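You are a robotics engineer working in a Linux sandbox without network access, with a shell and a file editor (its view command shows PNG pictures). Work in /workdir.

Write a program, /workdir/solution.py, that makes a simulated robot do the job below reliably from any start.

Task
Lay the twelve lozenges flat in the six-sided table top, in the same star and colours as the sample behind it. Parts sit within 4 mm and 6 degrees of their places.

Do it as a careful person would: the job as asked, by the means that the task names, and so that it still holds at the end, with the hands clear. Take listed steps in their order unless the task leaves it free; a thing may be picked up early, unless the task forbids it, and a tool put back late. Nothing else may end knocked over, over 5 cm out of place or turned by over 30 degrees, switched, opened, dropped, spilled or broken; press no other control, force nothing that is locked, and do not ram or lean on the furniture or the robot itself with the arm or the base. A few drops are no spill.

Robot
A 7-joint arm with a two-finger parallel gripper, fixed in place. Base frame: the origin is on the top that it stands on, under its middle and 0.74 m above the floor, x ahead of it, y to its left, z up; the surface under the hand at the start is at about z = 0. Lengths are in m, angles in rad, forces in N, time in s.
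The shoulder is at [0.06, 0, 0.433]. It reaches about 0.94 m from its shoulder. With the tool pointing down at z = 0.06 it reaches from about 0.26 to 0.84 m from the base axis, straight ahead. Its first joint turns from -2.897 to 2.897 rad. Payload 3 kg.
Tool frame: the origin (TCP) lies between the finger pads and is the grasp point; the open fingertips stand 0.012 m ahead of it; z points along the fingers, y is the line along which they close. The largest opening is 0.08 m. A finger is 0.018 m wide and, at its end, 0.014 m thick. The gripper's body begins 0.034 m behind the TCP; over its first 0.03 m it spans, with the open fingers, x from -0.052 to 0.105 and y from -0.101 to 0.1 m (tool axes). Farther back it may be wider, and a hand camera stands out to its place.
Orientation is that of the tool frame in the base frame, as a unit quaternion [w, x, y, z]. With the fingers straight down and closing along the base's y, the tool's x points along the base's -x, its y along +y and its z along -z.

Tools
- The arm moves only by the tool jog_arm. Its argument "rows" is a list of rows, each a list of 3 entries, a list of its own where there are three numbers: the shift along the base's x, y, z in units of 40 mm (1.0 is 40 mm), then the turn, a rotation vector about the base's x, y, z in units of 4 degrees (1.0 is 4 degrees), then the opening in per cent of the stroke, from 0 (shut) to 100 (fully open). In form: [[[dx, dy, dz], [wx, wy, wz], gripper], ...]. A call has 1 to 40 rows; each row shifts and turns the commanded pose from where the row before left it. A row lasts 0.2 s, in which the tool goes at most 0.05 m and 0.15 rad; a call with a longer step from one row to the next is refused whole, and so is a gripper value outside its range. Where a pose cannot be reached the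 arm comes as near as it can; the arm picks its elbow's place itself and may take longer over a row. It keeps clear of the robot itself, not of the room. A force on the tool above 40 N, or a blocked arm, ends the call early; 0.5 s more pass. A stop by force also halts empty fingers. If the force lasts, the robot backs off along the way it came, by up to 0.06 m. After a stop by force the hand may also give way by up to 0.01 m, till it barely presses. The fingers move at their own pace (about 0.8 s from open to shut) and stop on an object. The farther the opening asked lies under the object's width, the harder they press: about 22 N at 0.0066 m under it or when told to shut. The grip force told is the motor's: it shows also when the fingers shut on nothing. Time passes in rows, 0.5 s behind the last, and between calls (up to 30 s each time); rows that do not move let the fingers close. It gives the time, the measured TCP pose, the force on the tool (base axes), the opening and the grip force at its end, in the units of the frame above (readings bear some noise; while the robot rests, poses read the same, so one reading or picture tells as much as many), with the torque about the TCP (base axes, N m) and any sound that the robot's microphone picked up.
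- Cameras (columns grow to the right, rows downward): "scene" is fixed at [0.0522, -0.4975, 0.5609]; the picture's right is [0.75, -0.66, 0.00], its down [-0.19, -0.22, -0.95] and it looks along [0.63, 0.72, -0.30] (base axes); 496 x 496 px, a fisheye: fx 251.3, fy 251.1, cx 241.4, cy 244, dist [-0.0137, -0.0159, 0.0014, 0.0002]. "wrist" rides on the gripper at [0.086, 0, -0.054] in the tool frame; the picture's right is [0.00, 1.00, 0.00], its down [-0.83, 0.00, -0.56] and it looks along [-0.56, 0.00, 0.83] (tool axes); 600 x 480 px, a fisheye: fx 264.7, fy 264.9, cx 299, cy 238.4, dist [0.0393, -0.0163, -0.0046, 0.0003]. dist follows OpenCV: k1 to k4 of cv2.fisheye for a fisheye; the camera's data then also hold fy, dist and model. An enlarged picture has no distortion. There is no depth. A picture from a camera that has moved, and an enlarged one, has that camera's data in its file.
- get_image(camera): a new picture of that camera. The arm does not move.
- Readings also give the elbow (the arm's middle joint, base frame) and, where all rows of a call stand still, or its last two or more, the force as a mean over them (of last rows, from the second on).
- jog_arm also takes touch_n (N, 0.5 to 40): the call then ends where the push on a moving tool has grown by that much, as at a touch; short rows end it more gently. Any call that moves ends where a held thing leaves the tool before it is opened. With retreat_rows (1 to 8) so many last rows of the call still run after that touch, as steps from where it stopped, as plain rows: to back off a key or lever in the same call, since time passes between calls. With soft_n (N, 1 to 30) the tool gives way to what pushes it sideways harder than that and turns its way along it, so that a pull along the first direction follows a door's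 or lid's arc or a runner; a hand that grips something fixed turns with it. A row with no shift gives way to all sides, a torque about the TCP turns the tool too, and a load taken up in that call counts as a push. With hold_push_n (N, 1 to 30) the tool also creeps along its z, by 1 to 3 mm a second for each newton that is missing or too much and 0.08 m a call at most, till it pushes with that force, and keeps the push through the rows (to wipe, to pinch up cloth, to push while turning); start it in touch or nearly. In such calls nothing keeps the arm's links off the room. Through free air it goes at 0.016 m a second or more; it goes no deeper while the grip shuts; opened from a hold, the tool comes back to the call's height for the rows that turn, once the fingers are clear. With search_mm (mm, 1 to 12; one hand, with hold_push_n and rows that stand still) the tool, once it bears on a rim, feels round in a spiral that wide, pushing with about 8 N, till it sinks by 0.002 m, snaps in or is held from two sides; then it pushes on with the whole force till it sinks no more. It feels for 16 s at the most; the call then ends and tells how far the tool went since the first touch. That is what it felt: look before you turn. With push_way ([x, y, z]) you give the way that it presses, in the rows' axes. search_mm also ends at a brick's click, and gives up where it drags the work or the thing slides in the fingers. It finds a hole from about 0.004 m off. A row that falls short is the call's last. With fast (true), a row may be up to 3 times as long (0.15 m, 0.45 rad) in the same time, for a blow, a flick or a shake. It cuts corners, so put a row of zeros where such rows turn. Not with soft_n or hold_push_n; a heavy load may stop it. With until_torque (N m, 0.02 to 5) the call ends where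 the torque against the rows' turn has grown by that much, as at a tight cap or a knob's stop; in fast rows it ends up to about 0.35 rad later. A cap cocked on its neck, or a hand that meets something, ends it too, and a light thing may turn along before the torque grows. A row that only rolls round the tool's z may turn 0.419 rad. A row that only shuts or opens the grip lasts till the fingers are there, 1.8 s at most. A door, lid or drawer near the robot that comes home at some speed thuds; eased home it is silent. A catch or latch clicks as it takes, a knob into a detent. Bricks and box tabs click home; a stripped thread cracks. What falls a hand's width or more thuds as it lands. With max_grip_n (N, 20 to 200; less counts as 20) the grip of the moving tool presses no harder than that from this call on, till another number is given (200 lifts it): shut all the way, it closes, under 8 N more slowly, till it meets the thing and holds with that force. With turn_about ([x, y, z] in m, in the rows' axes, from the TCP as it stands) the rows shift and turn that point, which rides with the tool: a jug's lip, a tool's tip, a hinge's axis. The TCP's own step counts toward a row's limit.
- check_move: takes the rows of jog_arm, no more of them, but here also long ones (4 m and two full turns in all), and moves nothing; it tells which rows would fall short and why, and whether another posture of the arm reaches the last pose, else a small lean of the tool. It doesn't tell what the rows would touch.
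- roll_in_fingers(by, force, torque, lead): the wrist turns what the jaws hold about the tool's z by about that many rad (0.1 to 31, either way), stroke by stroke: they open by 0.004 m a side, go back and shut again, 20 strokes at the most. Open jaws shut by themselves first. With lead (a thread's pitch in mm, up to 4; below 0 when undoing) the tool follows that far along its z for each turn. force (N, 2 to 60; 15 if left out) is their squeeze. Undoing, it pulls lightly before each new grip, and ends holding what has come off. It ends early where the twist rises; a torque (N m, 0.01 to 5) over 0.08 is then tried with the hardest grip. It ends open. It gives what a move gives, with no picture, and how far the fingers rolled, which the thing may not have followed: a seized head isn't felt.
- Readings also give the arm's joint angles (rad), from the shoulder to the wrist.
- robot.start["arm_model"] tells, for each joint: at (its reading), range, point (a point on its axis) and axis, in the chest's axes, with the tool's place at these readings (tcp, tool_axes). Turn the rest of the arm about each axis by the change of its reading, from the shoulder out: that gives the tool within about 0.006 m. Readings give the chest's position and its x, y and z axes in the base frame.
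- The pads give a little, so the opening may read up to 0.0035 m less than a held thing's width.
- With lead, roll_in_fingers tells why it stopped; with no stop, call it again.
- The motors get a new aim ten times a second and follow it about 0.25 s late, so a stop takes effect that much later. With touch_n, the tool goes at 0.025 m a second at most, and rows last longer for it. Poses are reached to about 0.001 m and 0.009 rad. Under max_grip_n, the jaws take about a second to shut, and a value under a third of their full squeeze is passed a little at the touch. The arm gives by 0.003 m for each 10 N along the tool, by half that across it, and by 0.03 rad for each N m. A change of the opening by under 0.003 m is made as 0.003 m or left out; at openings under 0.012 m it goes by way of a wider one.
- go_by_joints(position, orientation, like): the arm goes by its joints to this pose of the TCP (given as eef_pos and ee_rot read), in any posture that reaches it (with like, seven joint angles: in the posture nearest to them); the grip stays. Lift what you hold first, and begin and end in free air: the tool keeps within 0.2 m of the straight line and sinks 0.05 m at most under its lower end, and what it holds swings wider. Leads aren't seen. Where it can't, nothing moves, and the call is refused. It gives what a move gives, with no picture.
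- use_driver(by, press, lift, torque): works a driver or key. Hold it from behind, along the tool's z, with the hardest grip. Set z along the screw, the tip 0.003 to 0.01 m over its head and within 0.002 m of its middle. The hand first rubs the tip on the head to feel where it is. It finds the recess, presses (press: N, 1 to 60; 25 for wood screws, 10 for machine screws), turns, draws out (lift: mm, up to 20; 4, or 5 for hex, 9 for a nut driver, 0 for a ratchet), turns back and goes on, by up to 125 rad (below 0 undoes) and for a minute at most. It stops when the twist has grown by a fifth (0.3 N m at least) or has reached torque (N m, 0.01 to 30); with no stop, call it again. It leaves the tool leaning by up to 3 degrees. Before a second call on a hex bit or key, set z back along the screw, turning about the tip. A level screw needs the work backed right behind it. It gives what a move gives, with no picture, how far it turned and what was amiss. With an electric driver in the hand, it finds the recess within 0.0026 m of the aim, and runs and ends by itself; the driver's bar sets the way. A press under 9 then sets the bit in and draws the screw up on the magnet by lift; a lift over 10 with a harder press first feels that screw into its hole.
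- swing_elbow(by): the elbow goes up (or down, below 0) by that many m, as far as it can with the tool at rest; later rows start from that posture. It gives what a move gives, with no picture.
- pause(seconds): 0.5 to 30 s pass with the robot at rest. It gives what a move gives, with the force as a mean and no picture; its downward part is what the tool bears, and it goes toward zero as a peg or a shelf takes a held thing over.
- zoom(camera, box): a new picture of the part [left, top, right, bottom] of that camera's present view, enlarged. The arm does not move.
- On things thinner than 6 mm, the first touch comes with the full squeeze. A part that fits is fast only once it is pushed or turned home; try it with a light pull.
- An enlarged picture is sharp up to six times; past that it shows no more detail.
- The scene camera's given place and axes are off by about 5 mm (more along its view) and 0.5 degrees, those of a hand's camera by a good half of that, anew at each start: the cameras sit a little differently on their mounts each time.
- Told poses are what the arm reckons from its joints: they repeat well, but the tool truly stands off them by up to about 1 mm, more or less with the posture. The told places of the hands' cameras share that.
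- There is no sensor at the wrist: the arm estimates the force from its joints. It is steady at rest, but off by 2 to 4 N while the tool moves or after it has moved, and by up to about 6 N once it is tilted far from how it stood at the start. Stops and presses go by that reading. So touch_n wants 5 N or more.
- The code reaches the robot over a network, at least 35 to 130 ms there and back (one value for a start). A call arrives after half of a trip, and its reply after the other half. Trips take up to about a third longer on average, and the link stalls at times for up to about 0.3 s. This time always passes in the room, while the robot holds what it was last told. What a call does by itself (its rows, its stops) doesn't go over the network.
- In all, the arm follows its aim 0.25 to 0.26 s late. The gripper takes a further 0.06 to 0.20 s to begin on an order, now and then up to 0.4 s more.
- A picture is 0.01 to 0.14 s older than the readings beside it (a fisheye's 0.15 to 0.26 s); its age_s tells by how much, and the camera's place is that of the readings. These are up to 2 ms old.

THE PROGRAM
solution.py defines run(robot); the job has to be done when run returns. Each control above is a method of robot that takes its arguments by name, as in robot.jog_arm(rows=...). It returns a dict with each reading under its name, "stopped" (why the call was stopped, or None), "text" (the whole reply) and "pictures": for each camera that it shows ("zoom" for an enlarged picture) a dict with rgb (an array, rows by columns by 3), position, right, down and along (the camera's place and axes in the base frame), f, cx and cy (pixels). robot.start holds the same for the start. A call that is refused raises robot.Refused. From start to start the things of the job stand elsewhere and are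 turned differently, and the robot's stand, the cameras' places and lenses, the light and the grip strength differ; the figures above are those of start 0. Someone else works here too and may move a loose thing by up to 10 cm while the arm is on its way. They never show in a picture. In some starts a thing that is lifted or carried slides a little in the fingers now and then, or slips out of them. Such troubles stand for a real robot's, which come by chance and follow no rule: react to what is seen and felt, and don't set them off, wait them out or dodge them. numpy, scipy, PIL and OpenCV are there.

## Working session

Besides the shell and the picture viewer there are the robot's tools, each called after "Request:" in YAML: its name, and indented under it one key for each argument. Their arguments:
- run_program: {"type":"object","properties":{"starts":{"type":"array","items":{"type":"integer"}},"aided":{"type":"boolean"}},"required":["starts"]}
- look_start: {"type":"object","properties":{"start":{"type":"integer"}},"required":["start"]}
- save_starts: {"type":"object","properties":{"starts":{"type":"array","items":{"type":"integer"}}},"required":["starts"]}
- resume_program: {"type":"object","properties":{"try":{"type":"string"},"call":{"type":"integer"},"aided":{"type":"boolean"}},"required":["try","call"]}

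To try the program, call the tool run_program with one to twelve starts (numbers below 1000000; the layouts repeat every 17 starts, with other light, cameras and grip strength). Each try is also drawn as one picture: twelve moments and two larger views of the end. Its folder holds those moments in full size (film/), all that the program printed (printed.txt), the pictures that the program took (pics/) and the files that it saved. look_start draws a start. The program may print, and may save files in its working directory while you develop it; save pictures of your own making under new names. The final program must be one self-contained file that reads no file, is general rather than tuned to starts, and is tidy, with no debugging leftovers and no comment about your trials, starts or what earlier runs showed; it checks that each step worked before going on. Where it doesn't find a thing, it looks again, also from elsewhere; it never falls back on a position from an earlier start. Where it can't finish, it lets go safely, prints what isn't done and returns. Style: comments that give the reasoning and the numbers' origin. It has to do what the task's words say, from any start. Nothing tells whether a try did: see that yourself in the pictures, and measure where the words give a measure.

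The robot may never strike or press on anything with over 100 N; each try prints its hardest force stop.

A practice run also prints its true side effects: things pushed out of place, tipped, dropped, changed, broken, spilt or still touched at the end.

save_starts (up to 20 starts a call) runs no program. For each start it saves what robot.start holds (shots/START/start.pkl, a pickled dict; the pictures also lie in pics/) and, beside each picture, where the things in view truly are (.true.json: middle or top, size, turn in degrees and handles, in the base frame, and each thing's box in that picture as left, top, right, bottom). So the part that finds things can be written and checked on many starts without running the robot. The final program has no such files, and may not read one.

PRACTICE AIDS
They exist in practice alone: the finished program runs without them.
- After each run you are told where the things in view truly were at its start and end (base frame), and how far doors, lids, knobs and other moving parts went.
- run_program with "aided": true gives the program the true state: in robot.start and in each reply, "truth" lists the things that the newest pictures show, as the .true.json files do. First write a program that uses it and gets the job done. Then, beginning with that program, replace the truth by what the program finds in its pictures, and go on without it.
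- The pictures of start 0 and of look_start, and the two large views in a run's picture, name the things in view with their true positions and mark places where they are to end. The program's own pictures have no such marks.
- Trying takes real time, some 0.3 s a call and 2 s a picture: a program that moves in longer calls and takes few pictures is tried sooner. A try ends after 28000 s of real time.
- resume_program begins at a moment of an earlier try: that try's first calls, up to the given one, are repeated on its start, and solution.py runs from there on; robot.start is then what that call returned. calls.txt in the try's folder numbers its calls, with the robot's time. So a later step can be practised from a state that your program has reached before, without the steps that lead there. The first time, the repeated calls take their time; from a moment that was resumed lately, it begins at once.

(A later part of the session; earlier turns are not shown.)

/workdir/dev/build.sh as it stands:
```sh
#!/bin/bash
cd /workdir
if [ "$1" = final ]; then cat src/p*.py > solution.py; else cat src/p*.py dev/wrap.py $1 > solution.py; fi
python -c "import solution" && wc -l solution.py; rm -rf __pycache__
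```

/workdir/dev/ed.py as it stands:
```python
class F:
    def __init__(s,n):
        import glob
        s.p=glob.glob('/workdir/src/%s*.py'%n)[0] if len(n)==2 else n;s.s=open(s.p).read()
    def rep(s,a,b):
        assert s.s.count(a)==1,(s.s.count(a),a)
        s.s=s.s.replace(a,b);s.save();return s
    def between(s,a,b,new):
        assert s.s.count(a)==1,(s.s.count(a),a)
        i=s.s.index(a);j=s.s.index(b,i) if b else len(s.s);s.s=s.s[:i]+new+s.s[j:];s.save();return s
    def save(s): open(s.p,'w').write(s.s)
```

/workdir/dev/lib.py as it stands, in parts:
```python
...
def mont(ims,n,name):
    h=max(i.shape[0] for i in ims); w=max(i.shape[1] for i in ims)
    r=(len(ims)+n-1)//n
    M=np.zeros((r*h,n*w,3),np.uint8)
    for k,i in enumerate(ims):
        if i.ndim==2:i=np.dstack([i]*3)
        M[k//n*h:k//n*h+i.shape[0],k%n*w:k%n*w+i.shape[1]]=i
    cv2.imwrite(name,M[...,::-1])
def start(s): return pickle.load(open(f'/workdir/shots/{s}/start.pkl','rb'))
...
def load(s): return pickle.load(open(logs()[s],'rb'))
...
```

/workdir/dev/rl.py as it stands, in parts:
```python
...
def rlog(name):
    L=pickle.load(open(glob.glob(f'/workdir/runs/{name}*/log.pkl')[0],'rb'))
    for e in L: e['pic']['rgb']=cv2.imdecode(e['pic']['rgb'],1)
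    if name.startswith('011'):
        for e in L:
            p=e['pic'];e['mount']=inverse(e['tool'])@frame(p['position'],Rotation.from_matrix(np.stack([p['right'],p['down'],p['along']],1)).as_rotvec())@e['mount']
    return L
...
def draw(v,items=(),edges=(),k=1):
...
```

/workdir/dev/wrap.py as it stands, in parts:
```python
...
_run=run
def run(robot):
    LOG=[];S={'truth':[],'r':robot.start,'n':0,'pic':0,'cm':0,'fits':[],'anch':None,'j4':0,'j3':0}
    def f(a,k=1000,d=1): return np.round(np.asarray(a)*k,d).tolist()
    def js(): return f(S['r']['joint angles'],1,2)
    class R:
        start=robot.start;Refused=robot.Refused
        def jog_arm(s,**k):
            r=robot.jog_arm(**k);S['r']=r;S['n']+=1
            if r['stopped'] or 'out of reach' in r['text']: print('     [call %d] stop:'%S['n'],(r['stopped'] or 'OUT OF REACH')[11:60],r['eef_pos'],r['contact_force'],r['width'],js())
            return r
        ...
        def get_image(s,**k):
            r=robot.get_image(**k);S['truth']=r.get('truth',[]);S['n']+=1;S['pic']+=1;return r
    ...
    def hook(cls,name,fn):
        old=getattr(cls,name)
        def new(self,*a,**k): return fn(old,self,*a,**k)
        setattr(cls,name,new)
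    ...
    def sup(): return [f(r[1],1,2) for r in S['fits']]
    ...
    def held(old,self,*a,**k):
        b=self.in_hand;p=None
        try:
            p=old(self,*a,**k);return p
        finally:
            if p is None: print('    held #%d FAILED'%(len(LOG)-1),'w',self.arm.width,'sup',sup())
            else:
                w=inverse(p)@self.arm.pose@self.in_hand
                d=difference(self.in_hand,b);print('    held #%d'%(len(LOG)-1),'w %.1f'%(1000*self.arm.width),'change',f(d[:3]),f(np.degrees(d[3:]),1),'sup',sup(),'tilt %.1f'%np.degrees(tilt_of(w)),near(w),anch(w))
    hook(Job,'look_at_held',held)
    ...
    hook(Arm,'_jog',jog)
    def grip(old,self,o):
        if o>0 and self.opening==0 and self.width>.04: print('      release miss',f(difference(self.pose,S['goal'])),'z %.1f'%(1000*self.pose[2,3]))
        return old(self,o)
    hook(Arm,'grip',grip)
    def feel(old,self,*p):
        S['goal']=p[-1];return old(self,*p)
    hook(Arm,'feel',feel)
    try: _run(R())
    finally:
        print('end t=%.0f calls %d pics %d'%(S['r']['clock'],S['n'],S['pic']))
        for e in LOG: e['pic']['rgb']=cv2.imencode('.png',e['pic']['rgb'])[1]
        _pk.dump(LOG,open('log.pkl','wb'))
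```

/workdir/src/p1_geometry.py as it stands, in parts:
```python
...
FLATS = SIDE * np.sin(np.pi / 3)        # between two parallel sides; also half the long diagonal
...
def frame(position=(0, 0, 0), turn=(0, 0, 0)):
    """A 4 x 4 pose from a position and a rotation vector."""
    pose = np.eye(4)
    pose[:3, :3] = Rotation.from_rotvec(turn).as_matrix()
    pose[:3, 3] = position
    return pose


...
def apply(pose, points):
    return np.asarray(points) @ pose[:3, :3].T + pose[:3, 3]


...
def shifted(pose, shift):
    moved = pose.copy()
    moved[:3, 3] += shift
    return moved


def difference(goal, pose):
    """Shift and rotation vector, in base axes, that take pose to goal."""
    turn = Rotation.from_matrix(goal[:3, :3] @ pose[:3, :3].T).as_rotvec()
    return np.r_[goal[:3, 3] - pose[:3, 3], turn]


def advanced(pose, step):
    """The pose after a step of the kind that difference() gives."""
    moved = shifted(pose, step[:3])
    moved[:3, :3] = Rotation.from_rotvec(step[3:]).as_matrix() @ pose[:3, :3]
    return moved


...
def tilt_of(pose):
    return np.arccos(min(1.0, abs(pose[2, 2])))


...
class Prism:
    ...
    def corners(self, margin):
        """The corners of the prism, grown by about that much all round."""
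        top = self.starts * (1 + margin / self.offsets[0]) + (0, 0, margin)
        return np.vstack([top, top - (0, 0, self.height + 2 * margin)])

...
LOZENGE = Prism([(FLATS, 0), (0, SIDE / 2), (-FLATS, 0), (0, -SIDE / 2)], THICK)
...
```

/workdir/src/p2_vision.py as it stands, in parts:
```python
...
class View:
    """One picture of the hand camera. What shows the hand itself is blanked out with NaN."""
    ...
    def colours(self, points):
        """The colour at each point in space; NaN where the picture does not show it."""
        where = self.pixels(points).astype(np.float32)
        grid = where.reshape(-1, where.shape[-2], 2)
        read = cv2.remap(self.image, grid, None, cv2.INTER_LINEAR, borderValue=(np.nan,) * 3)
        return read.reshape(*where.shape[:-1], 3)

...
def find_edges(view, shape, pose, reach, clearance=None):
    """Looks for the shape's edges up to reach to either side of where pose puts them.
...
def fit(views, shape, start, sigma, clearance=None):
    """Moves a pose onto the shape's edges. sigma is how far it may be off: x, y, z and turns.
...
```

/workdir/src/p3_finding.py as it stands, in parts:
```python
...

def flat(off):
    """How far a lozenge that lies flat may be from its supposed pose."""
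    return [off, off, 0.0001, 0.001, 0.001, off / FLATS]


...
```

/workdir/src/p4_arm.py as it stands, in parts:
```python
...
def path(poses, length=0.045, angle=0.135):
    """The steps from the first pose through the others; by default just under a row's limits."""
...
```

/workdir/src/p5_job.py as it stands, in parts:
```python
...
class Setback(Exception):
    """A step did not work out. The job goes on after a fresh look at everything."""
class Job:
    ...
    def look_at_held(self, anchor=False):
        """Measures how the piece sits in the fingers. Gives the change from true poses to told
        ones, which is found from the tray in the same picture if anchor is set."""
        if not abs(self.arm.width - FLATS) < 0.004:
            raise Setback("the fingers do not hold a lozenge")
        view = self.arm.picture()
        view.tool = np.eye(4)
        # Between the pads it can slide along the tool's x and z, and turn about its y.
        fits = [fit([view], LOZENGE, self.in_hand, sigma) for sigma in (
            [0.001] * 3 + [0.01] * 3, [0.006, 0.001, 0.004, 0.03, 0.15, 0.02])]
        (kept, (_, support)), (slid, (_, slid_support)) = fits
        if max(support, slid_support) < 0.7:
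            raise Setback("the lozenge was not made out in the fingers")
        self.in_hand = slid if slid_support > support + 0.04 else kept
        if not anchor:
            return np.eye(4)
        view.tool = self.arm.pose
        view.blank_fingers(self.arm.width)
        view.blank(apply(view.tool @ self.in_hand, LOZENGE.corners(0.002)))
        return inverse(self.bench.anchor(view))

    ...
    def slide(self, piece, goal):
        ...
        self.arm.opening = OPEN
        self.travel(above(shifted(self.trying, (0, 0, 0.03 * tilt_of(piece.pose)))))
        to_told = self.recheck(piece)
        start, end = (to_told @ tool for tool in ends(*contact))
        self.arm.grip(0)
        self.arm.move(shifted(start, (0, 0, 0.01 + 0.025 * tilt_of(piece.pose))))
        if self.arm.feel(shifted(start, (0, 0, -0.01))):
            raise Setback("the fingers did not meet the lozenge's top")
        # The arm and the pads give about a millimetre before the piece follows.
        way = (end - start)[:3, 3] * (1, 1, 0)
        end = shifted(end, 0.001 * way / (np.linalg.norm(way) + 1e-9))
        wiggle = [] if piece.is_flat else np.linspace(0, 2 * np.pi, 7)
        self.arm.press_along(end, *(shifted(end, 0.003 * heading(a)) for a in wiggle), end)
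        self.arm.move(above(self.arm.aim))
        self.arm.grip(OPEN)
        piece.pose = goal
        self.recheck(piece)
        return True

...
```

View /tmp/v/a.png

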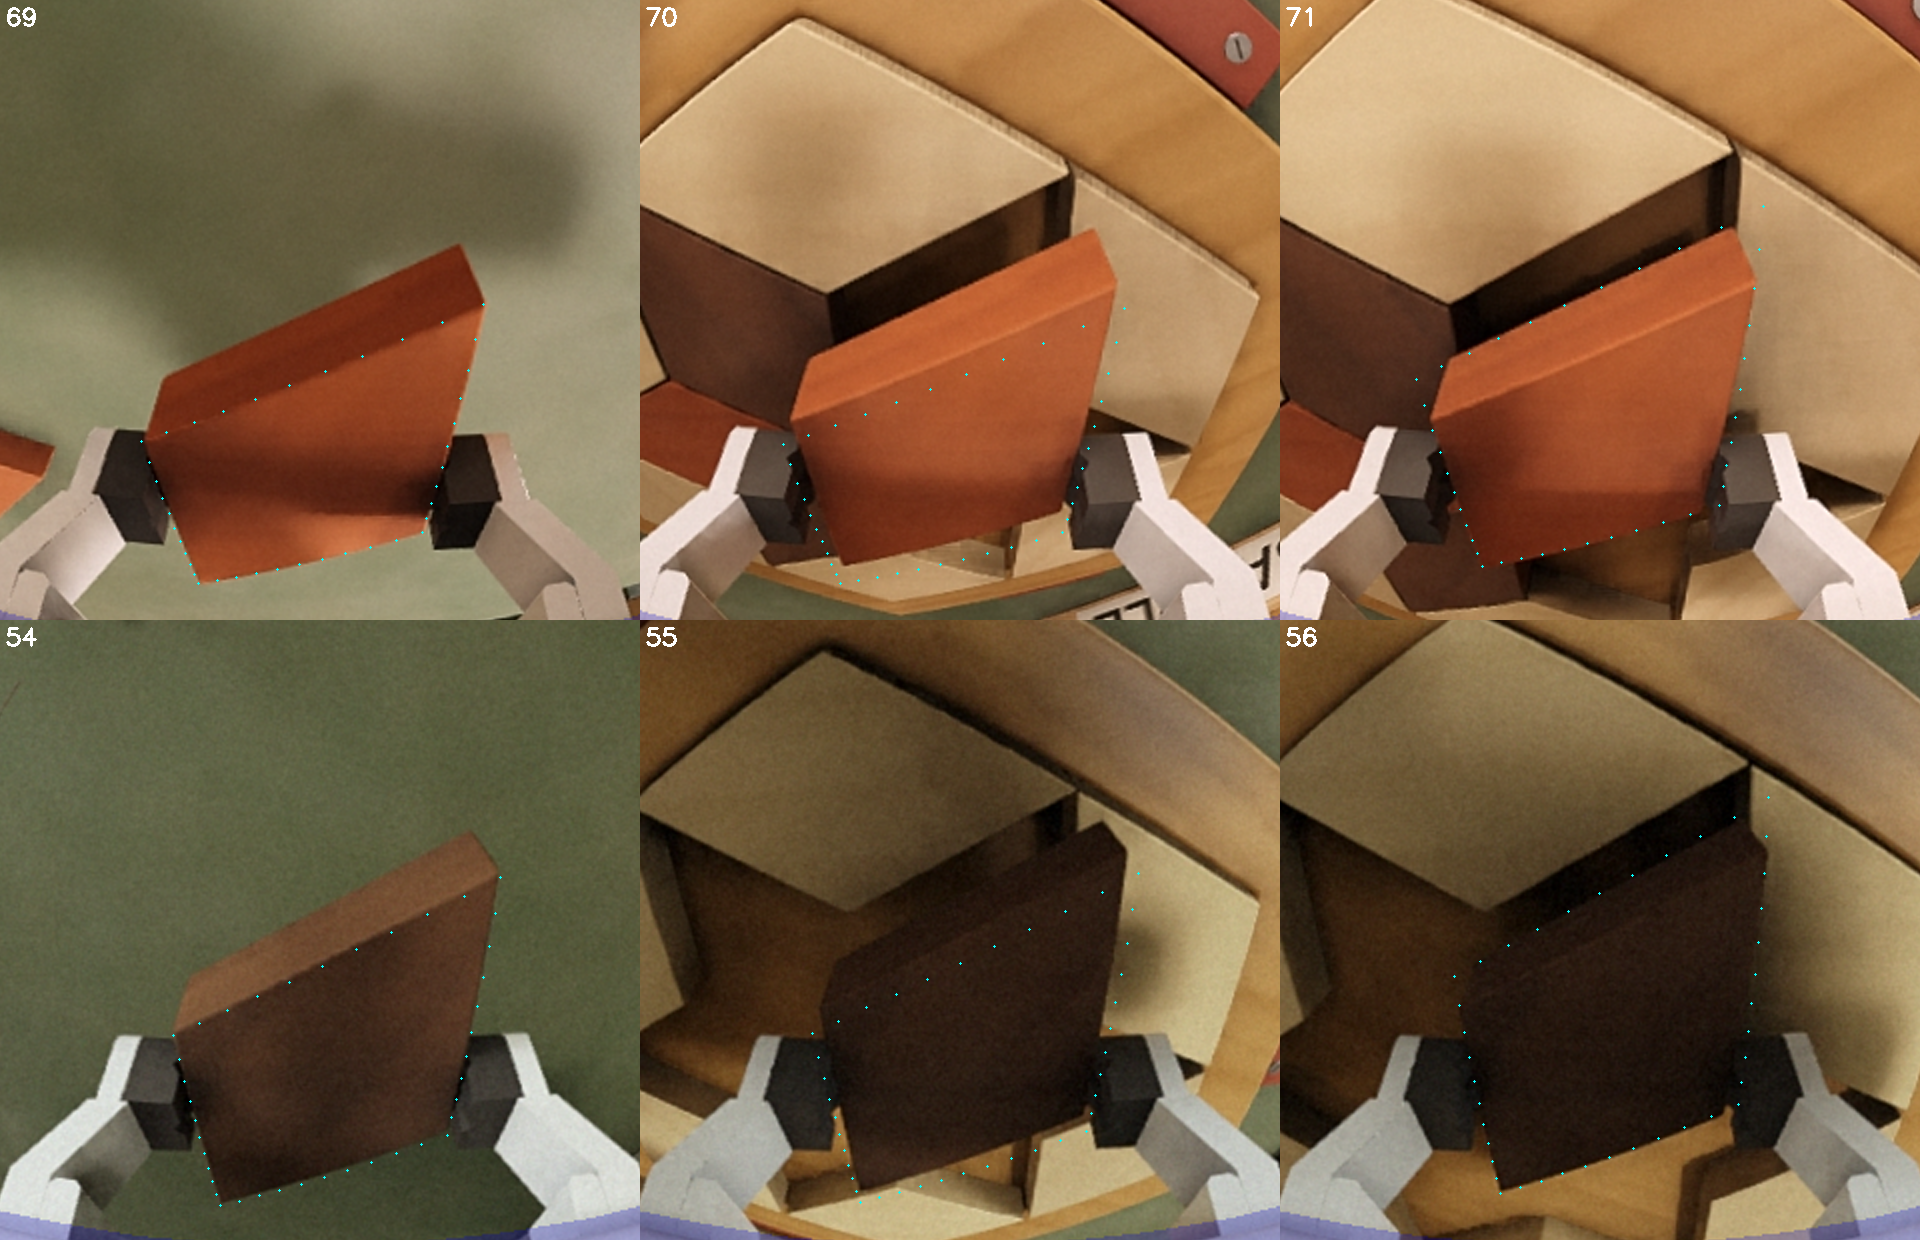

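```bash
cd /workdir/dev && cat > t_held.py <<'EOF'
from rl import *
from multiprocessing import Pool
cv2.setNumThreads(1)
def data():
    D=[]
    for name in ('014_start0','014_start6','014_start14','014_start2'):
        L=rlog(name)
        for i,e in enumerate(L):
            if e['held'] and abs(e['width']-FLATS)<.004 and L[i-1]['held']:
                if name=='014_start0' and i in (70,71,72) or name=='014_start6' and i in (55,56): continue
                D.append((name,i,e))
    return D
def mk(e):
    v=View(e['pic'],e['tool'],e['mount']);v.tool=np.eye(4);return v
def old(v,prior):
    fits=[fit([v],LOZENGE,prior,s) for s in ([0.001]*3+[0.01]*3,[0.006,0.001,0.004,0.03,0.15,0.02])]
    (k,(_,a)),(s,(_,b))=fits
    return (s,b) if b>a+.04 else (k,a)
def tight(v,prior):
    fits=[fit([v],LOZENGE,prior,s) for s in ([0.001]*3+[0.01]*3,[0.004,0.0002,0.005,0.002,0.1,0.002])]
    (k,(_,a)),(s,(_,b))=fits
    return (s,b) if b>a+.04 else (k,a)
exec(open('held_new.py').read())
def one(a):
    name,i,e=a;v=mk(e);ref=fit([v],LOZENGE,e['in_hand'],[.001]*3+[.01]*3)[0]
    rng=np.random.default_rng(i);out=[]
    for k in range(3):
        step=np.zeros(6) if k==0 else np.array([rng.normal(0,.003),rng.normal(0,.0003),rng.uniform(.002,.008),rng.normal(0,.004),rng.normal(0,.07),rng.normal(0,.004)])
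        prior=advanced(ref,-step);row=[]
        for m in M:
            p,s=m(v,prior);row.append((1000*np.linalg.norm(apply(p,LOZENGE.corners(0))-apply(ref,LOZENGE.corners(0)),axis=1).max(),s))
        out.append(row)
    return out
if __name__=='__main__':
    M=[globals()[n] for n in sys.argv[1:]]
    D=data()
    with Pool(2) as P: R=np.array(P.map(one,D))
    for j,n in enumerate(sys.argv[1:]):
        e=R[:,1:,j,0].ravel();s=R[:,1:,j,1].ravel()
        print(n,'still max %.1f minsup %.2f'%(R[:,0,j,0].max(),R[:,0,j,1].min()),'slid: n',len(e),'pct',np.percentile(e,[50,90,95]).round(1),'>2mm',(e>2).sum(),'>4mm',(e>4).sum(),'sup of bad',np.sort(s[e>2]).round(2)[-12:],'good',np.sort(s[e<=2]).round(2)[:8])
    for name,I,j in (('014_start0',(70,71,72),70),('014_start6',(55,56),55)):
        L=rlog(name)
        for i in I:
            for m in M:
                p,s=m(mk(L[i]),L[j]['in_hand']);d=difference(p,L[j]['in_hand']);print(name,i,m.__name__,(1000*d[:3]).round(1),np.degrees(d[3:]).round(1),round(s,2))
EOF
echo > held_new.py; export OMP_NUM_THREADS=1 OPENBLAS_NUM_THREADS=1; time python t_held.py old tight
```

```text
old still max 8.4 minsup 0.90 slid: n 202 pct [ 2.2 13.6 14.6] >2mm 108 >4mm 81 sup of bad [1. 1. 1. 1. 1. 1. 1. 1. 1. 1. 1. 1.] good [0.9  0.95 0.95 0.95 0.95 0.95 0.95 0.95]
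tight still max 8.4 minsup 0.90 slid: n 202 pct [ 0.8  6.7 10.8] >2mm 62 >4mm 38 sup of bad [1. 1. 1. 1. 1. 1. 1. 1. 1. 1. 1. 1.] good [0.9  0.9  0.95 0.95 0.95 0.95 0.95 0.95]
014_start0 70 old [12.2  0.5  2. ] [-4.4 -4.8 -2.4] 0.95
014_start0 70 tight [0.1 0.1 5.1] [ 0.   0.4 -0. ] 1.0
014_start0 71 old [12.8  1.3  3.2] [-0.1 -7.3 -2.7] 0.85
014_start0 71 tight [0.1 0.2 5. ] [ 0.  -0.6 -0. ] 1.0
014_start0 72 old [11.8  0.7  2.5] [ -3.1 -11.3  -2.5] 0.9
014_start0 72 tight [ 1.8 -0.9  1.5] [ 0.5 -0.9 -1.3] 0.85
014_start6 55 old [8.5 0.6 3.8] [-2.7 -7.9 -1.6] 0.85
014_start6 55 tight [4.1 0.3 4.8] [-0.  -5.5 -0. ] 0.7
014_start6 56 old [ 0.2 -0.4  3.5] [ 0.4  0.2 -0.4] 1.0
014_start6 56 tight [ 0.2 -0.4  3.5] [ 0.4  0.2 -0.4] 1.0
real	0m17.171s
user	0m14.698s
sys	0m0.753s
```

```bash
cd /workdir/dev && cat > held_new.py <<'EOF'
def score(v,p,foot=.6,soft=1.5):
    e=find_edges(v,LOZENGE,p,.0012)
    w=np.where(e.sharp,1,np.where(e.points[:,2]<-.01,foot,.6))
    return w@np.tanh(e.strength[:,21]/soft)/w.sum()
def multi(v,prior,foot=.6,soft=1.5):
    F=[fit([v],LOZENGE,advanced(prior,np.array([x,0,z,0,r,0])),[.0013,.0005,.0013,.004,.03,.004]) for x in (0,-.004,.004) for z in (0,.004,.008) for r in (0,-.1,.1)]
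    S=np.array([score(v,p,foot,soft) for p,s in F]);S[0]+=.02
    p,s=F[np.argmax(S)];return p,s[1]
def multi2(v,prior): return multi(v,prior,1.0)
def multi3(v,prior): return multi(v,prior,1.0,.8)
GRID=np.array([(x,0,z,0,r,0) for x in np.arange(-8,8.1,1)/1000 for z in np.arange(-3,10.1,1)/1000 for r in np.arange(-10,10.1)*.02])
def grid(v,prior,soft=1.,top=8):
    e=find_edges(v,LOZENGE,prior,.001)
    P=np.array([advanced(prior,s) for s in GRID])
    pts=np.einsum('nij,kj->nki',P[:,:3,:3],e.points)+P[:,None,:3,3]
    d=sum(np.linalg.norm(v.colours(pts+k*.0008*e.normals)-v.colours(pts-k*.0008*e.normals),axis=2) for k in (1,))
    S=np.nansum(np.tanh(d/soft),axis=1)
    F=[fit([v],LOZENGE,p,[.001,.0005,.001,.004,.02,.004]) for p in [prior,*P[np.argsort(-S)[:top]]]]
    S=np.array([score(v,p,1,soft) for p,s in F]);S[0]+=.02
    p,s=F[np.argmax(S)];return p,s[1]
EOF
export OMP_NUM_THREADS=1 OPENBLAS_NUM_THREADS=1; time python t_held.py multi multi2 multi3 grid
```

```text
multi still max 8.6 minsup 0.85 slid: n 202 pct [0.4 1.4 1.9] >2mm 10 >4mm 5 sup of bad [0.8 1.  1.  1.  1.  1.  1.  1.  1.  1. ] good [0.9  0.9  0.9  0.95 0.95 0.95 0.95 0.95]
multi2 still max 8.6 minsup 0.85 slid: n 202 pct [0.4 1.3 1.8] >2mm 9 >4mm 4 sup of bad [0.55 1.   1.   1.   1.   1.   1.   1.   1.  ] good [0.9  0.9  0.9  0.9  0.95 0.95 0.95 0.95]
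multi3 still max 8.6 minsup 0.85 slid: n 202 pct [0.5 1.7 2.7] >2mm 14 >4mm 6 sup of bad [0.85 0.9  0.9  1.   1.   1.   1.   1.   1.   1.   1.   1.  ] good [0.9  0.95 0.95 0.95 0.95 0.95 0.95 0.95]
grid still max 8.4 minsup 0.90 slid: n 202 pct [0.4 1.3 2.1] >2mm 11 >4mm 5 sup of bad [0.8  0.9  0.9  0.9  0.9  0.95 1.   1.   1.   1.   1.  ] good [0.85 0.85 0.95 0.95 0.95 0.95 0.95 0.95]
014_start0 70 multi [0.2 0.1 5. ] [ 0.   0.5 -0.1] 1.0
014_start0 70 multi2 [0.2 0.1 5. ] [ 0.   0.5 -0.1] 1.0
014_start0 70 multi3 [0.2 0.1 5. ] [ 0.   0.5 -0.1] 1.0
014_start0 70 grid [0.  0.1 5.1] [ 0.   0.4 -0. ] 1.0
014_start0 71 multi [0.2 0.2 4.9] [ 0.  -0.5 -0.1] 1.0
014_start0 71 multi2 [0.2 0.2 4.9] [ 0.  -0.5 -0.1] 1.0
014_start0 71 multi3 [0.2 0.2 4.9] [ 0.  -0.5 -0.1] 1.0
014_start0 71 grid [0.  0.2 5.1] [ 0.1 -0.6 -0. ] 1.0
014_start0 72 multi [ 1.1 -0.2  3.7] [ 0.1 -4.4 -0.2] 1.0
014_start0 72 multi2 [ 1.1 -0.2  3.7] [ 0.1 -4.4 -0.2] 1.0
014_start0 72 multi3 [ 1.1 -0.2  3.7] [ 0.1 -4.4 -0.2] 1.0
014_start0 72 grid [ 1.  -0.1  3.9] [ 0.1 -4.7 -0.2] 1.0
014_start6 55 multi [-0.  -0.   4.7] [ 0.  -1.9  0. ] 0.9
014_start6 55 multi2 [-0.  -0.   4.7] [ 0.  -1.9  0. ] 0.9
014_start6 55 multi3 [0.  0.1 5.2] [-0.1 -3.   0.2] 0.95
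014_start6 55 grid [0.1 0.1 5. ] [-0.  -2.7  0.2] 0.9
014_start6 56 multi [ 0.2 -0.1  4.4] [ 0.  -1.6  0. ] 0.95
014_start6 56 multi2 [ 0.2 -0.1  4.4] [ 0.  -1.6  0. ] 0.95
014_start6 56 multi3 [ 0.2 -0.1  4.4] [ 0.  -1.6  0. ] 0.95
014_start6 56 grid [ 0.2 -0.3  3.9] [ 0.1 -0.6 -0.1] 0.95
real	2m14.917s
user	3m2.499s
sys	0m0.686s
```

```bash
cd /workdir/dev && cat >> t_held.py <<'EOF'
    for (name,i,e),r in zip(D,R):
        if r[:,0,0].max()>1.9: print(name,i,r[:,0].round(2).tolist())
EOF
export OMP_NUM_THREADS=1 OPENBLAS_NUM_THREADS=1; time python t_held.py multi | tail -12
```

```text
014_start0 71 multi [0.2 0.2 4.9] [ 0.  -0.5 -0.1] 1.0
014_start0 72 multi [ 1.1 -0.2  3.7] [ 0.1 -4.4 -0.2] 1.0
014_start6 55 multi [-0.  -0.   4.7] [ 0.  -1.9  0. ] 0.9
014_start6 56 multi [ 0.2 -0.1  4.4] [ 0.  -1.6  0. ] 0.95
014_start0 35 [[0.09, 1.0], [0.09, 1.0], [1.95, 1.0]]
014_start0 112 [[0.49, 1.0], [2.12, 1.0], [0.82, 1.0]]
014_start6 40 [[8.57, 1.0], [9.48, 0.8], [8.31, 1.0]]
014_start6 45 [[2.4, 1.0], [2.61, 1.0], [2.62, 1.0]]
014_start14 40 [[5.24, 1.0], [3.86, 1.0], [5.39, 1.0]]
014_start14 42 [[0.59, 0.95], [6.24, 1.0], [1.49, 0.9]]
014_start14 43 [[0.59, 0.95], [5.62, 1.0], [1.18, 0.9]]
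014_start2 58 [[0.1, 1.0], [3.18, 1.0], [0.22, 1.0]]
real	0m39.942s
user	0m52.419s
sys	0m0.500s
```

```bash
cd /workdir/dev && grep -h -A2 -E "held #(40|45) " ../runs/014_start6/printed.txt | cut -c1-200; grep -h -A3 -E "held #(40) " ../runs/014_start14/printed.txt | cut -c1-200;  cat > t_c.py <<'EOF'
from t_held import *
ims=[]
for name,i in (('014_start6',40),('014_start6',45),('014_start14',40)):
    L=rlog(name);e=L[i];v=mk(e)
    ref=fit([v],LOZENGE,e['in_hand'],[.001]*3+[.01]*3)[0];p=multi(v,ref)[0];d=difference(p,e['in_hand']);print((1000*d[:3]).round(1),np.degrees(d[3:]).round(1),score(v,ref),score(v,p))
    for q in (ref,p):
        im=draw(v,[(LOZENGE,q)],[find_edges(v,LOZENGE,q,.0012)],k=2)[200:820,280:920];ims.append(im)
mont(ims[::2]+ims[1::2],3,'/tmp/v/a.png')
EOF
python t_c.py
```

```text
    held #40 w 52.1 change [-0.1, 0.2, 7.0] [-0.2, 0.0, 0.5] sup [[0.0, 0.2], [1.0, 1.0]] tilt 0.3 T-est [-0.4, 0.5, 0.5] yaw 0.6 tilt 1 anchor [0.2, -0.4, 0.7, -0.2, -1.0, -0.1]
    held #41 w 52.1 change [-0.2, -0.0, 0.2] [-0.0, 0.0, 0.1] sup [[1.0, 1.0], [1.0, 1.0]] tilt 0.4 T-est [-0.9, -0.0, 0.5] yaw 0.7 tilt 0 anchor [0.0, -0.6, 0.6, -0.0, -0.1, 1.4]
      release miss [0.0, -0.5, 0.3, -0.9, 5.3, -0.4] z 34.9
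--
    held #45 w 52.1 change [-0.1, -0.3, 3.2] [-1.0, -0.4, -0.2] sup [[0.6, 0.85], [1.0, 1.0]] tilt 1.1 T-est [-1.3, 1.0, 0.3] yaw -0.0 tilt 0 anchor [0.4, -0.9, 0.4, -0.8, 1.9, -0.0]
    held #46 w 52.1 change [0.1, 0.0, -0.1] [0.4, -0.2, 0.0] sup [[1.0, 1.0], [1.0, 1.0]] tilt 0.5 T-est [-1.4, 0.5, 0.5] yaw 0.4 tilt 1 anchor [0.4, -0.8, 0.4, -1.1, 0.2, -1.3]
      release miss [0.0, 0.2, -0.3, 2.5, 2.5, -5.4] z 32.8
    held #40 w 52.2 change [4.0, 0.1, 5.0] [3.0, -13.3, -2.4] sup [[0.5, 0.78], [0.6, 0.9]] tilt 13.4 T-est [-1.0, 1.5, 0.7] yaw -3.5 tilt 3 anchor [1.0, 0.3, -1.3, -1.1, -1.1, -0.8]
    held #41 w 52.2 change [-0.0, -0.1, 0.1] [0.1, -0.1, -0.1] sup [[0.6, 0.9], [0.6, 0.85]] tilt 0.3 T-est [0.1, 1.4, -0.2] yaw -2.2 tilt 10 anchor [0.7, -0.0, -1.1, -0.0, -1.2, -1.2]
     [call 206] stop: row 4: the force on the tool changed by as much a [0.3764, 0.2482, 0.0475] [1.8, 0.8, -1.1] 0.0522 [1.18, 0.7, -0.37, 2.32, 0.15, 0.59, -0.59]
    held #42 w 52.2 change [-0.3, 0.0, -0.1] [-0.2, -0.4, 0.4] sup [[0.6, 0.9], [0.8, 0.9]] tilt 0.2 T-est [-0.7, 2.0, -0.5] yaw -2.2 tilt 9 anchor [0.8, 0.1, -1.0, -1.0, -1.4, -1.5]
[-0.2  0.2  7.2] [-0.1 -0.1  0.5] 0.14729859754443167 0.6253985538369135
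[-0.  -0.1  3.1] [-0.  -0.2  0. ] 0.53768799751997 0.6757452211209705
[0.3 0.  3.4] [ 0.2 -2.7  0.4] 0.47793566860258585 0.673155947526296
```

View /tmp/v/a.png

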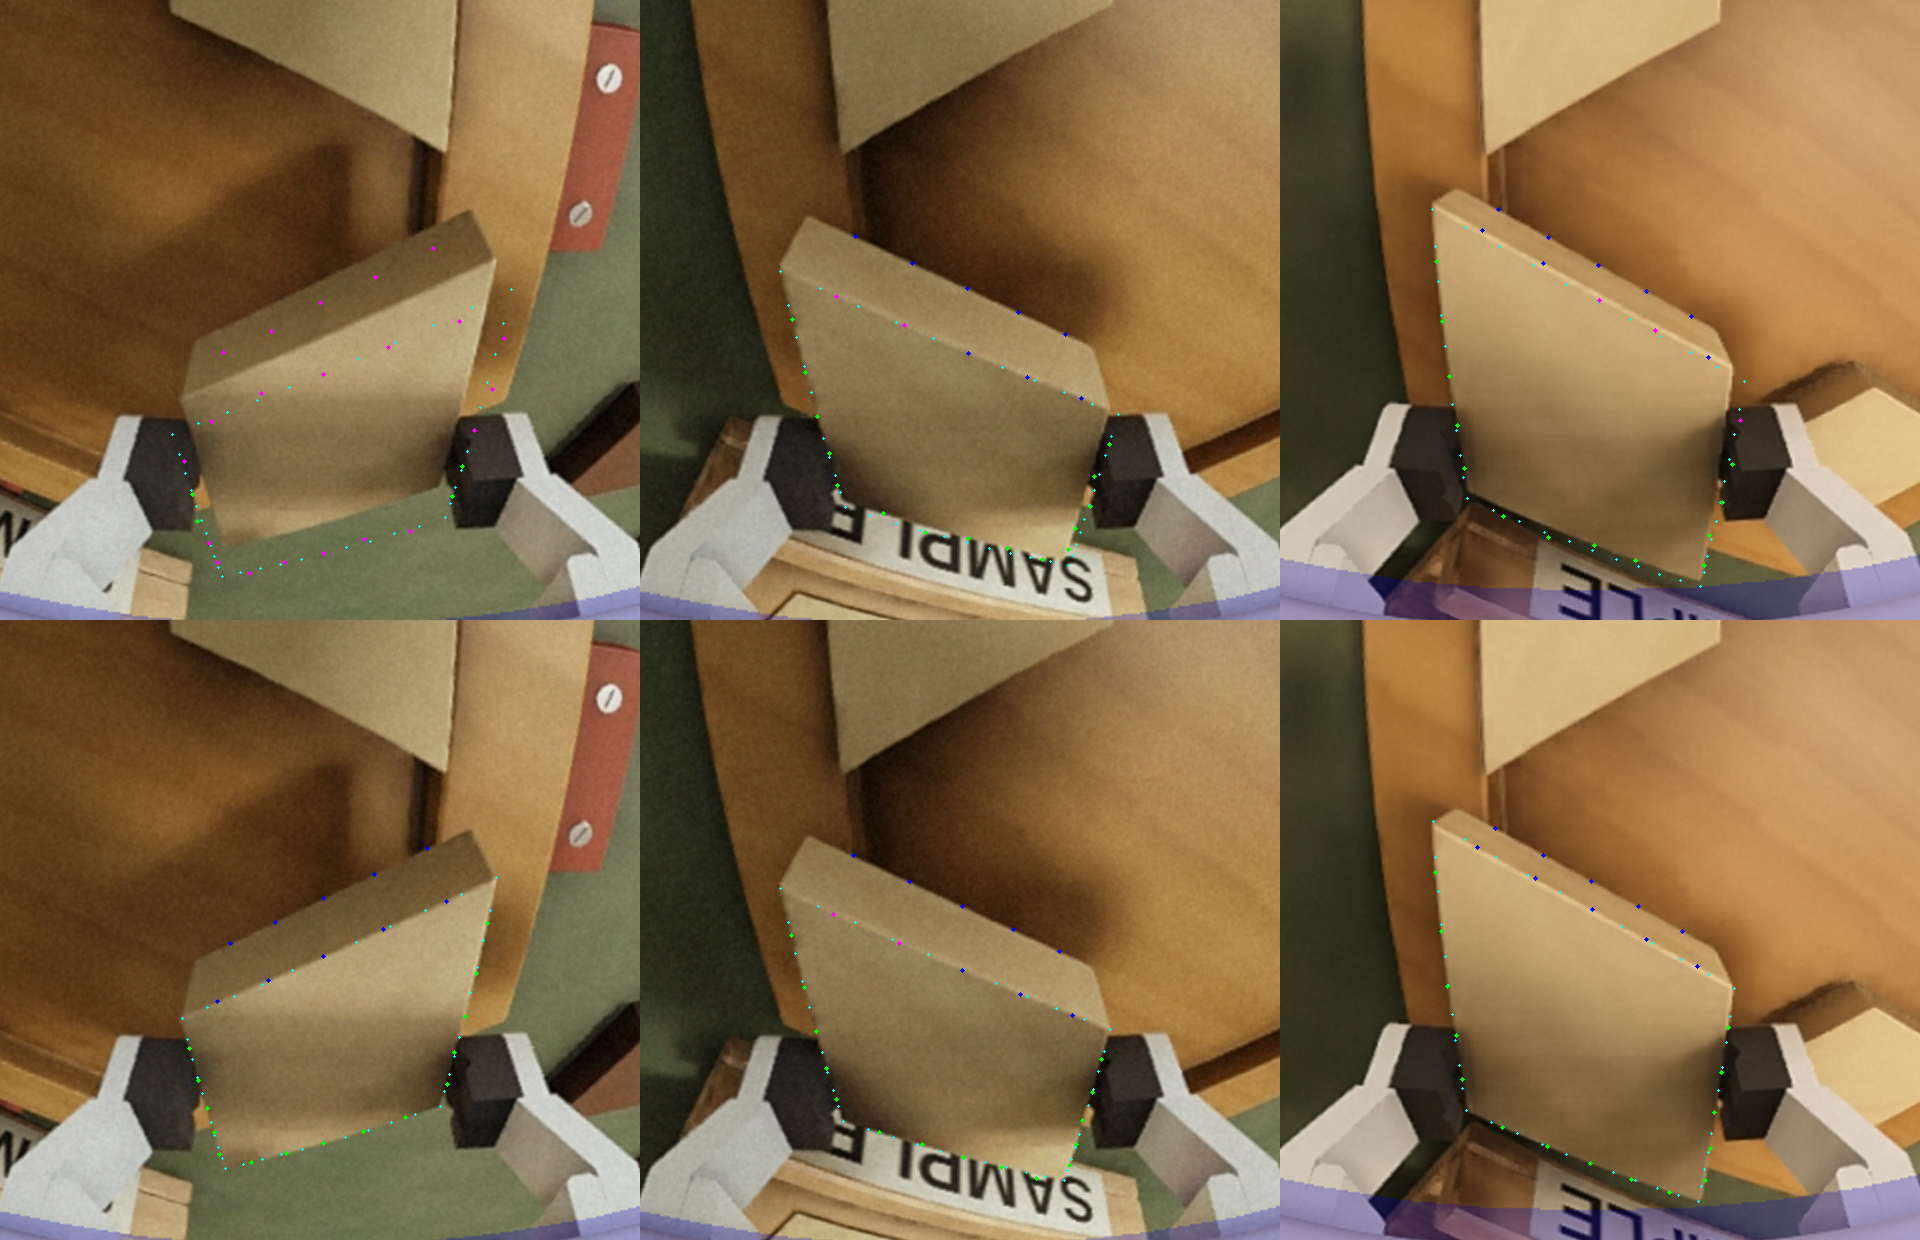

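```bash
cd /workdir/dev && python - <<'EOF'
from ed import F
F('p3').rep('''def flat(off):''','''def find_held(view, pose):
    """The pose of the lozenge in the fingers, given its last one, or None; in the tool frame.

    Between the pads it can slide along the tool's x and z, and tip about its y. One view easily
    mistakes the foot of a side for its top, so the fit is begun from several such poses.
    """
    def merit(pose):
        edges = find_edges(view, LOZENGE, pose, 0.0012)
        return edges.merits(pose, np.zeros((1, 6)))[0] if edges else 0

    slides = itertools.product((0, -0.004, 0.004), [0], (0, 0.004, 0.008), [0], (0, -0.1, 0.1), [0])
    fits = [fit([view], LOZENGE, advanced(pose, np.array(slide)),
                [0.0013, 0.0005, 0.0013, 0.004, 0.03, 0.004]) for slide in slides]
    merits = [merit(pose) for pose, _ in fits]
    merits[0] += 0.4        # of about 15: in doubt, it has not moved
    pose, (_, support) = fits[np.argmax(merits)]
    return pose if support > 0.7 else None


def flat(off):''')
F('p5').between('''        # Between the pads it can slide''','''        if not anchor:''','''        seen = find_held(view, self.in_hand)
        if seen is None:
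            raise Setback("the lozenge was not made out in the fingers")
        self.in_hand = seen
''')
F('p5').rep('''        # The arm and the pads give about a millimetre before the piece follows.
''','''        # The arm and the pads give about 1.5 mm before the piece follows.
''').rep("end = shifted(end, 0.001 * way","end = shifted(end, 0.0015 * way")
w=F('/workdir/dev/wrap.py')
w.rep("""'sup',sup(),'tilt %.1f'%np.degrees(tilt_of(w))""","""'sup',[f(r[1],1,2) for r in S['fits'] if r[0] is self.in_hand],'tilt %.1f'%np.degrees(tilt_of(w))""")
w.rep("""'w',self.arm.width,'sup',sup())""","""'w',self.arm.width,'sup',sup()[:1])""")
w.rep("""    try: _run(R())""","""    def press(old,self,*p):
        a=self.pose;old(self,*p);print('      pressed: wanted',f((p[-1]-a)[:2,3]),'went',f((self.pose-a)[:3,3]),'force',S['r']['contact_force'])
    hook(Arm,'press_along',press)
    try: _run(R())""")
EOF
cat >> held_new.py <<'EOF'
def final(v,p):
    r=find_held(v,p);return (p,0) if r is None else (r,1)
EOF
export OMP_NUM_THREADS=1 OPENBLAS_NUM_THREADS=1; python t_held.py final; cd ..; dev/build.sh
```

```text
final still max 8.6 minsup 1.00 slid: n 202 pct [0.4 1.4 2.5] >2mm 12 >4mm 5 sup of bad [1. 1. 1. 1. 1. 1. 1. 1. 1. 1. 1. 1.] good [1. 1. 1. 1. 1. 1. 1. 1.]
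014_start0 70 final [0.2 0.1 5. ] [ 0.   0.5 -0.1] 1
014_start0 71 final [0.2 0.2 4.9] [ 0.  -0.5 -0.1] 1
014_start0 72 final [ 1.1 -0.2  3.7] [ 0.1 -4.4 -0.2] 1
014_start6 55 final [-0.  -0.   4.7] [ 0.  -1.9  0. ] 1
014_start6 56 final [ 0.2 -0.1  4.4] [ 0.  -1.6  0. ] 1
014_start0 35 [[0.09, 1.0], [0.09, 1.0], [1.95, 1.0]]
014_start0 112 [[0.49, 1.0], [2.12, 1.0], [0.82, 1.0]]
014_start6 40 [[8.57, 1.0], [9.48, 1.0], [8.31, 1.0]]
014_start6 45 [[2.4, 1.0], [2.61, 1.0], [2.62, 1.0]]
014_start14 40 [[5.24, 1.0], [3.86, 1.0], [5.39, 1.0]]
014_start14 42 [[0.59, 1.0], [6.24, 1.0], [1.49, 1.0]]
014_start14 43 [[0.59, 1.0], [5.62, 1.0], [1.18, 1.0]]
014_start2 58 [[0.1, 1.0], [3.18, 1.0], [0.22, 1.0]]
014_start2 72 [[0.4, 1.0], [3.27, 1.0], [2.57, 1.0]]
1512 solution.py
```

```bash
cd /workdir && ls start0 start0/pics shots/0 shots/0/pics; python - <<'EOF'
import json
d=json.load(open('shots/0/pics/000_wrist.true.json')) if __import__('os').path.exists('shots/0/pics/000_wrist.true.json') else None
print(json.dumps(d)[:2500])
EOF
```

```text
shots/0:
pics
start.pkl

shots/0/pics:
000_scene.json
000_scene.png
000_scene.true.json
000_wrist.json
000_wrist.png
000_wrist.true.json

start0:
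pics

start0/pics:
000_scene.json
000_scene.png
000_wrist.json
000_wrist.png
{"time_s": 0.0, "things": [{"name": "maple lozenge", "centre": [0.389, 0.224, 0.009], "size": [0.106, 0.061, 0.017], "yaw": -82.0, "tilt": 0, "foot_top_z": [0.0, 0.017], "box": [367, 55, 459, 118]}, {"name": "maple lozenge", "centre": [0.248, -0.247, 0.009], "size": [0.106, 0.061, 0.017], "yaw": -69.0, "tilt": 0, "foot_top_z": [0.0, 0.017], "box": [32, -11, 102, 66]}, {"name": "maple lozenge", "centre": [0.806, 0.12, 0.009], "size": [0.106, 0.061, 0.017], "yaw": -172.0, "tilt": 0, "foot_top_z": [0.0, 0.017], "box": [300, 301, 332, 340]}, {"name": "maple lozenge", "centre": [0.034, -0.282, 0.009], "size": [0.106, 0.061, 0.017], "yaw": -166.0, "tilt": 0, "foot_top_z": [0.0, 0.017]}, {"name": "maple lozenge", "centre": [0.678, 0.04, 0.009], "size": [0.106, 0.061, 0.017], "yaw": -147.0, "tilt": 0, "foot_top_z": [0.0, 0.017], "box": [248, 249, 289, 295]}, {"name": "maple lozenge", "centre": [0.143, -0.352, 0.009], "size": [0.106, 0.061, 0.017], "yaw": 64.0, "tilt": 0, "foot_top_z": [0.0, 0.017]}, {"name": "walnut lozenge", "centre": [0.525, 0.148, 0.009], "size": [0.106, 0.061, 0.017], "yaw": -47.0, "tilt": 0, "foot_top_z": [0.0, 0.017], "box": [314, 158, 380, 212]}, {"name": "cherry lozenge", "centre": [0.467, -0.346, 0.009], "size": [0.106, 0.061, 0.017], "yaw": -155.0, "tilt": 0, "foot_top_z": [0.0, 0.017], "box": [26, 132, 75, 199]}, {"name": "walnut lozenge", "centre": [0.178, -0.157, 0.009], "size": [0.106, 0.061, 0.017], "yaw": -141.0, "tilt": 0, "foot_top_z": [0.0, 0.017], "box": [87, -39, 146, 1]}, {"name": "cherry lozenge", "centre": [0.706, 0.215, 0.009], "size": [0.106, 0.061, 0.017], "yaw": -44.0, "tilt": 0, "foot_top_z": [0.0, 0.017], "box": [349, 264, 398, 303]}, {"name": "walnut lozenge",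 "centre": [0.248, -0.445, 0.009], "size": [0.106, 0.061, 0.017], "yaw": -143.0, "tilt": 0, "foot_top_z": [0.0, 0.017]}, {"name": "cherry lozenge", "centre": [0.544, 0.297, 0.009], "size": [0.106, 0.061, 0.017], "yaw": -178.0, "tilt": 0, "foot_top_z": [0.0, 0.017], "box": [420, 165, 462, 235]}, {"name": "table top", "centre": [0.428, -0.074, 0.01], "size": [0.32, 0.277, 0.02], "yaw": -135.0, "tilt": 0, "foot_top_z": [0.0, 0.02], "box": [57, -19, 295, 228]}, {"name": "sample", "centre": [0.703, -0.224, 0.144], "size": [0.32, 0.185, 0.288], "yaw": -122.0, "tilt": 0, "foot_top_z": [0.0, 0.288], "box": [1, 210, 220, 448]}]}
```

View /workdir/runs/014_start0/film.png

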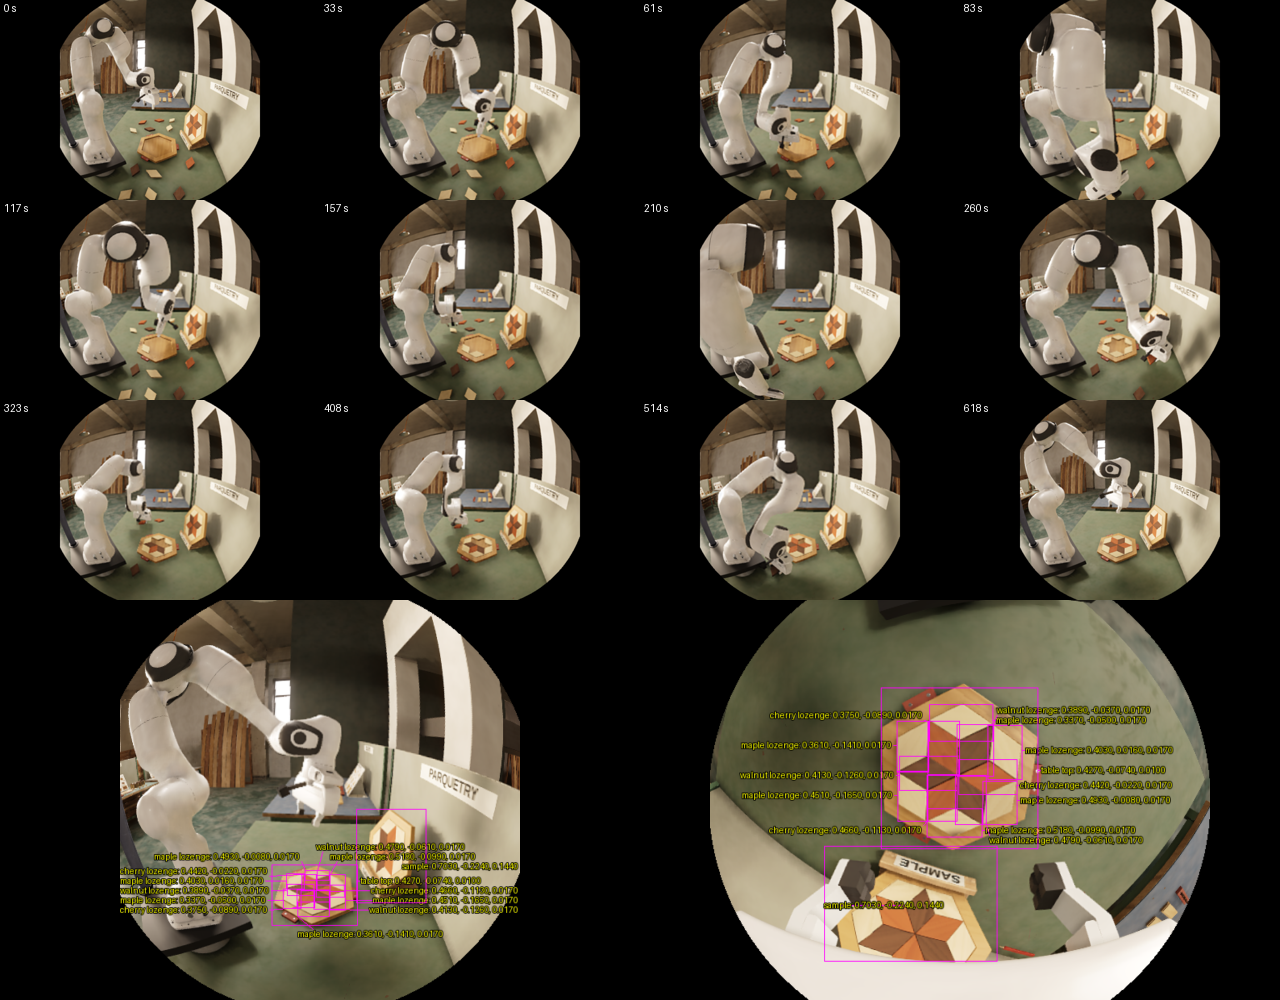

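```bash
cd /workdir && sed -n 402,412p runs/013_start0/calls.txt | cut -c1-150; grep -n "left the tool" runs/013_start0/printed.txt | cut -c1-120
```

```text
402 487.0 s jog_arm
403 488.9 s jog_arm
404 490.8 s jog_arm
405 491.9 s jog_arm
406 492.0 s get_image
407 492.3 s check_move
408 494.8 s jog_arm
409 495.9 s jog_arm
410 496.9 s swing_elbow
411 498.9 s jog_arm
412 501.8 s jog_arm
57:     [call 197] stop: stopped in row 10: the held thing left the tool; the commanded pose is now the measured on [0.3
79:     [call 279] stop: stopped in row 3: the held thing left the tool; the commanded pose is now the measured one [0.7
107:     [call 408] stop: stopped in row 10: the held thing left the tool; the commanded pose is now the measured on [0.
```

Request:
resume_program:
  try: "013_start0"
  call: 409
  aided: true

```text
start 0: the program crashed; ended at 496 s after 0 calls; force stops 0; side effects: none; picture: runs/015_start0/film.png
truly, at the start (base frame, m): maple lozenge middle [0.389, 0.224, 0.009], turned -82.0 degrees; maple lozenge middle [0.248, -0.247, 0.009], turned -69.0 degrees; maple lozenge middle [0.806, 0.12, 0.009], turned -172.0 degrees; maple lozenge middle [0.034, -0.282, 0.009], turned -166.0 degrees; maple lozenge middle [0.678, 0.04, 0.009], turned -147.0 degrees; maple lozenge middle [0.143, -0.352, 0.009], turned 64.0 degrees; walnut lozenge middle [0.525, 0.148, 0.009], turned -47.0 degrees; cherry lozenge middle [0.467, -0.346, 0.009], turned -155.0 degrees; walnut lozenge middle [0.178, -0.157, 0.009], turned -141.0 degrees; cherry lozenge middle [0.706, 0.215, 0.009], turned -44.0 degrees; walnut lozenge middle [0.248, -0.445, 0.009], turned -143.0 degrees; cherry lozenge middle [0.544, 0.297, 0.009], turned -178.0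 degrees; table top middle [0.428, -0.074, 0.01], turned -135.0 degrees; sample middle [0.703, -0.224, 0.144], turned -122.0 degrees
truly, at the end (base frame, m): maple lozenge middle [0.451, -0.164, 0.017], turned -165.0 degrees; maple lozenge middle [0.493, -0.008, 0.017], turned -45.0 degrees; maple lozenge middle [0.403, 0.017, 0.017], turned -165.0 degrees; maple lozenge middle [0.518, -0.098, 0.017], turned -105.0 degrees; maple lozenge middle [0.337, -0.05, 0.017], turned -105.0 degrees; maple lozenge middle [0.361, -0.14, 0.017], turned 135.0 degrees; walnut lozenge middle [0.389, -0.037, 0.017], turned -45.0 degrees; cherry lozenge middle [0.375, -0.089, 0.017], turned -165.0 degrees; walnut lozenge middle [0.478, -0.061, 0.032], turned -165.0 degrees; cherry lozenge middle [0.465, -0.112, 0.017], turned -45.0 degrees; walnut lozenge middle [0.414, -0.126, 0.017], turned -105.0 degrees; cherry lozenge middle [0.442, -0.023, 0.017], turned 75.0 degrees; table top middle [0.427, -0.074, 0.01], turned -135.0 degrees; sample middle [0.703, -0.224, 0.144], turned -122.0 degrees
end t=496 calls 0 pics 0
Traceback (most recent call last):
  File "solution.py", line 1508, in run
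    try: _run(R())
         ~~~~^^^^^
  File "solution.py", line 1389, in run
    job = Job(robot)
  File "solution.py", line 961, in __init__
    self.arm = Arm(robot)
               ~~~^^^^^^^
  File "solution.py", line 792, in __init__
    camera = robot.start["pictures"]["wrist"]
             ~~~~~~~~~~~~~~~~~~~~~~~^^^^^^^^^
KeyError: 'wrist'
```

```bash
cd /workdir/dev && python - <<'EOF'
from ed import F
w=F('/workdir/dev/wrap.py')
w.rep("""    LOG=[];S=""","""    if 'wrist' not in robot.start.get('pictures',{}): robot.start['pictures']=robot.get_image(camera='wrist')['pictures']
    LOG=[];S=""")
EOF
cd ..; dev/build.sh
```

```text
1513 solution.py
```

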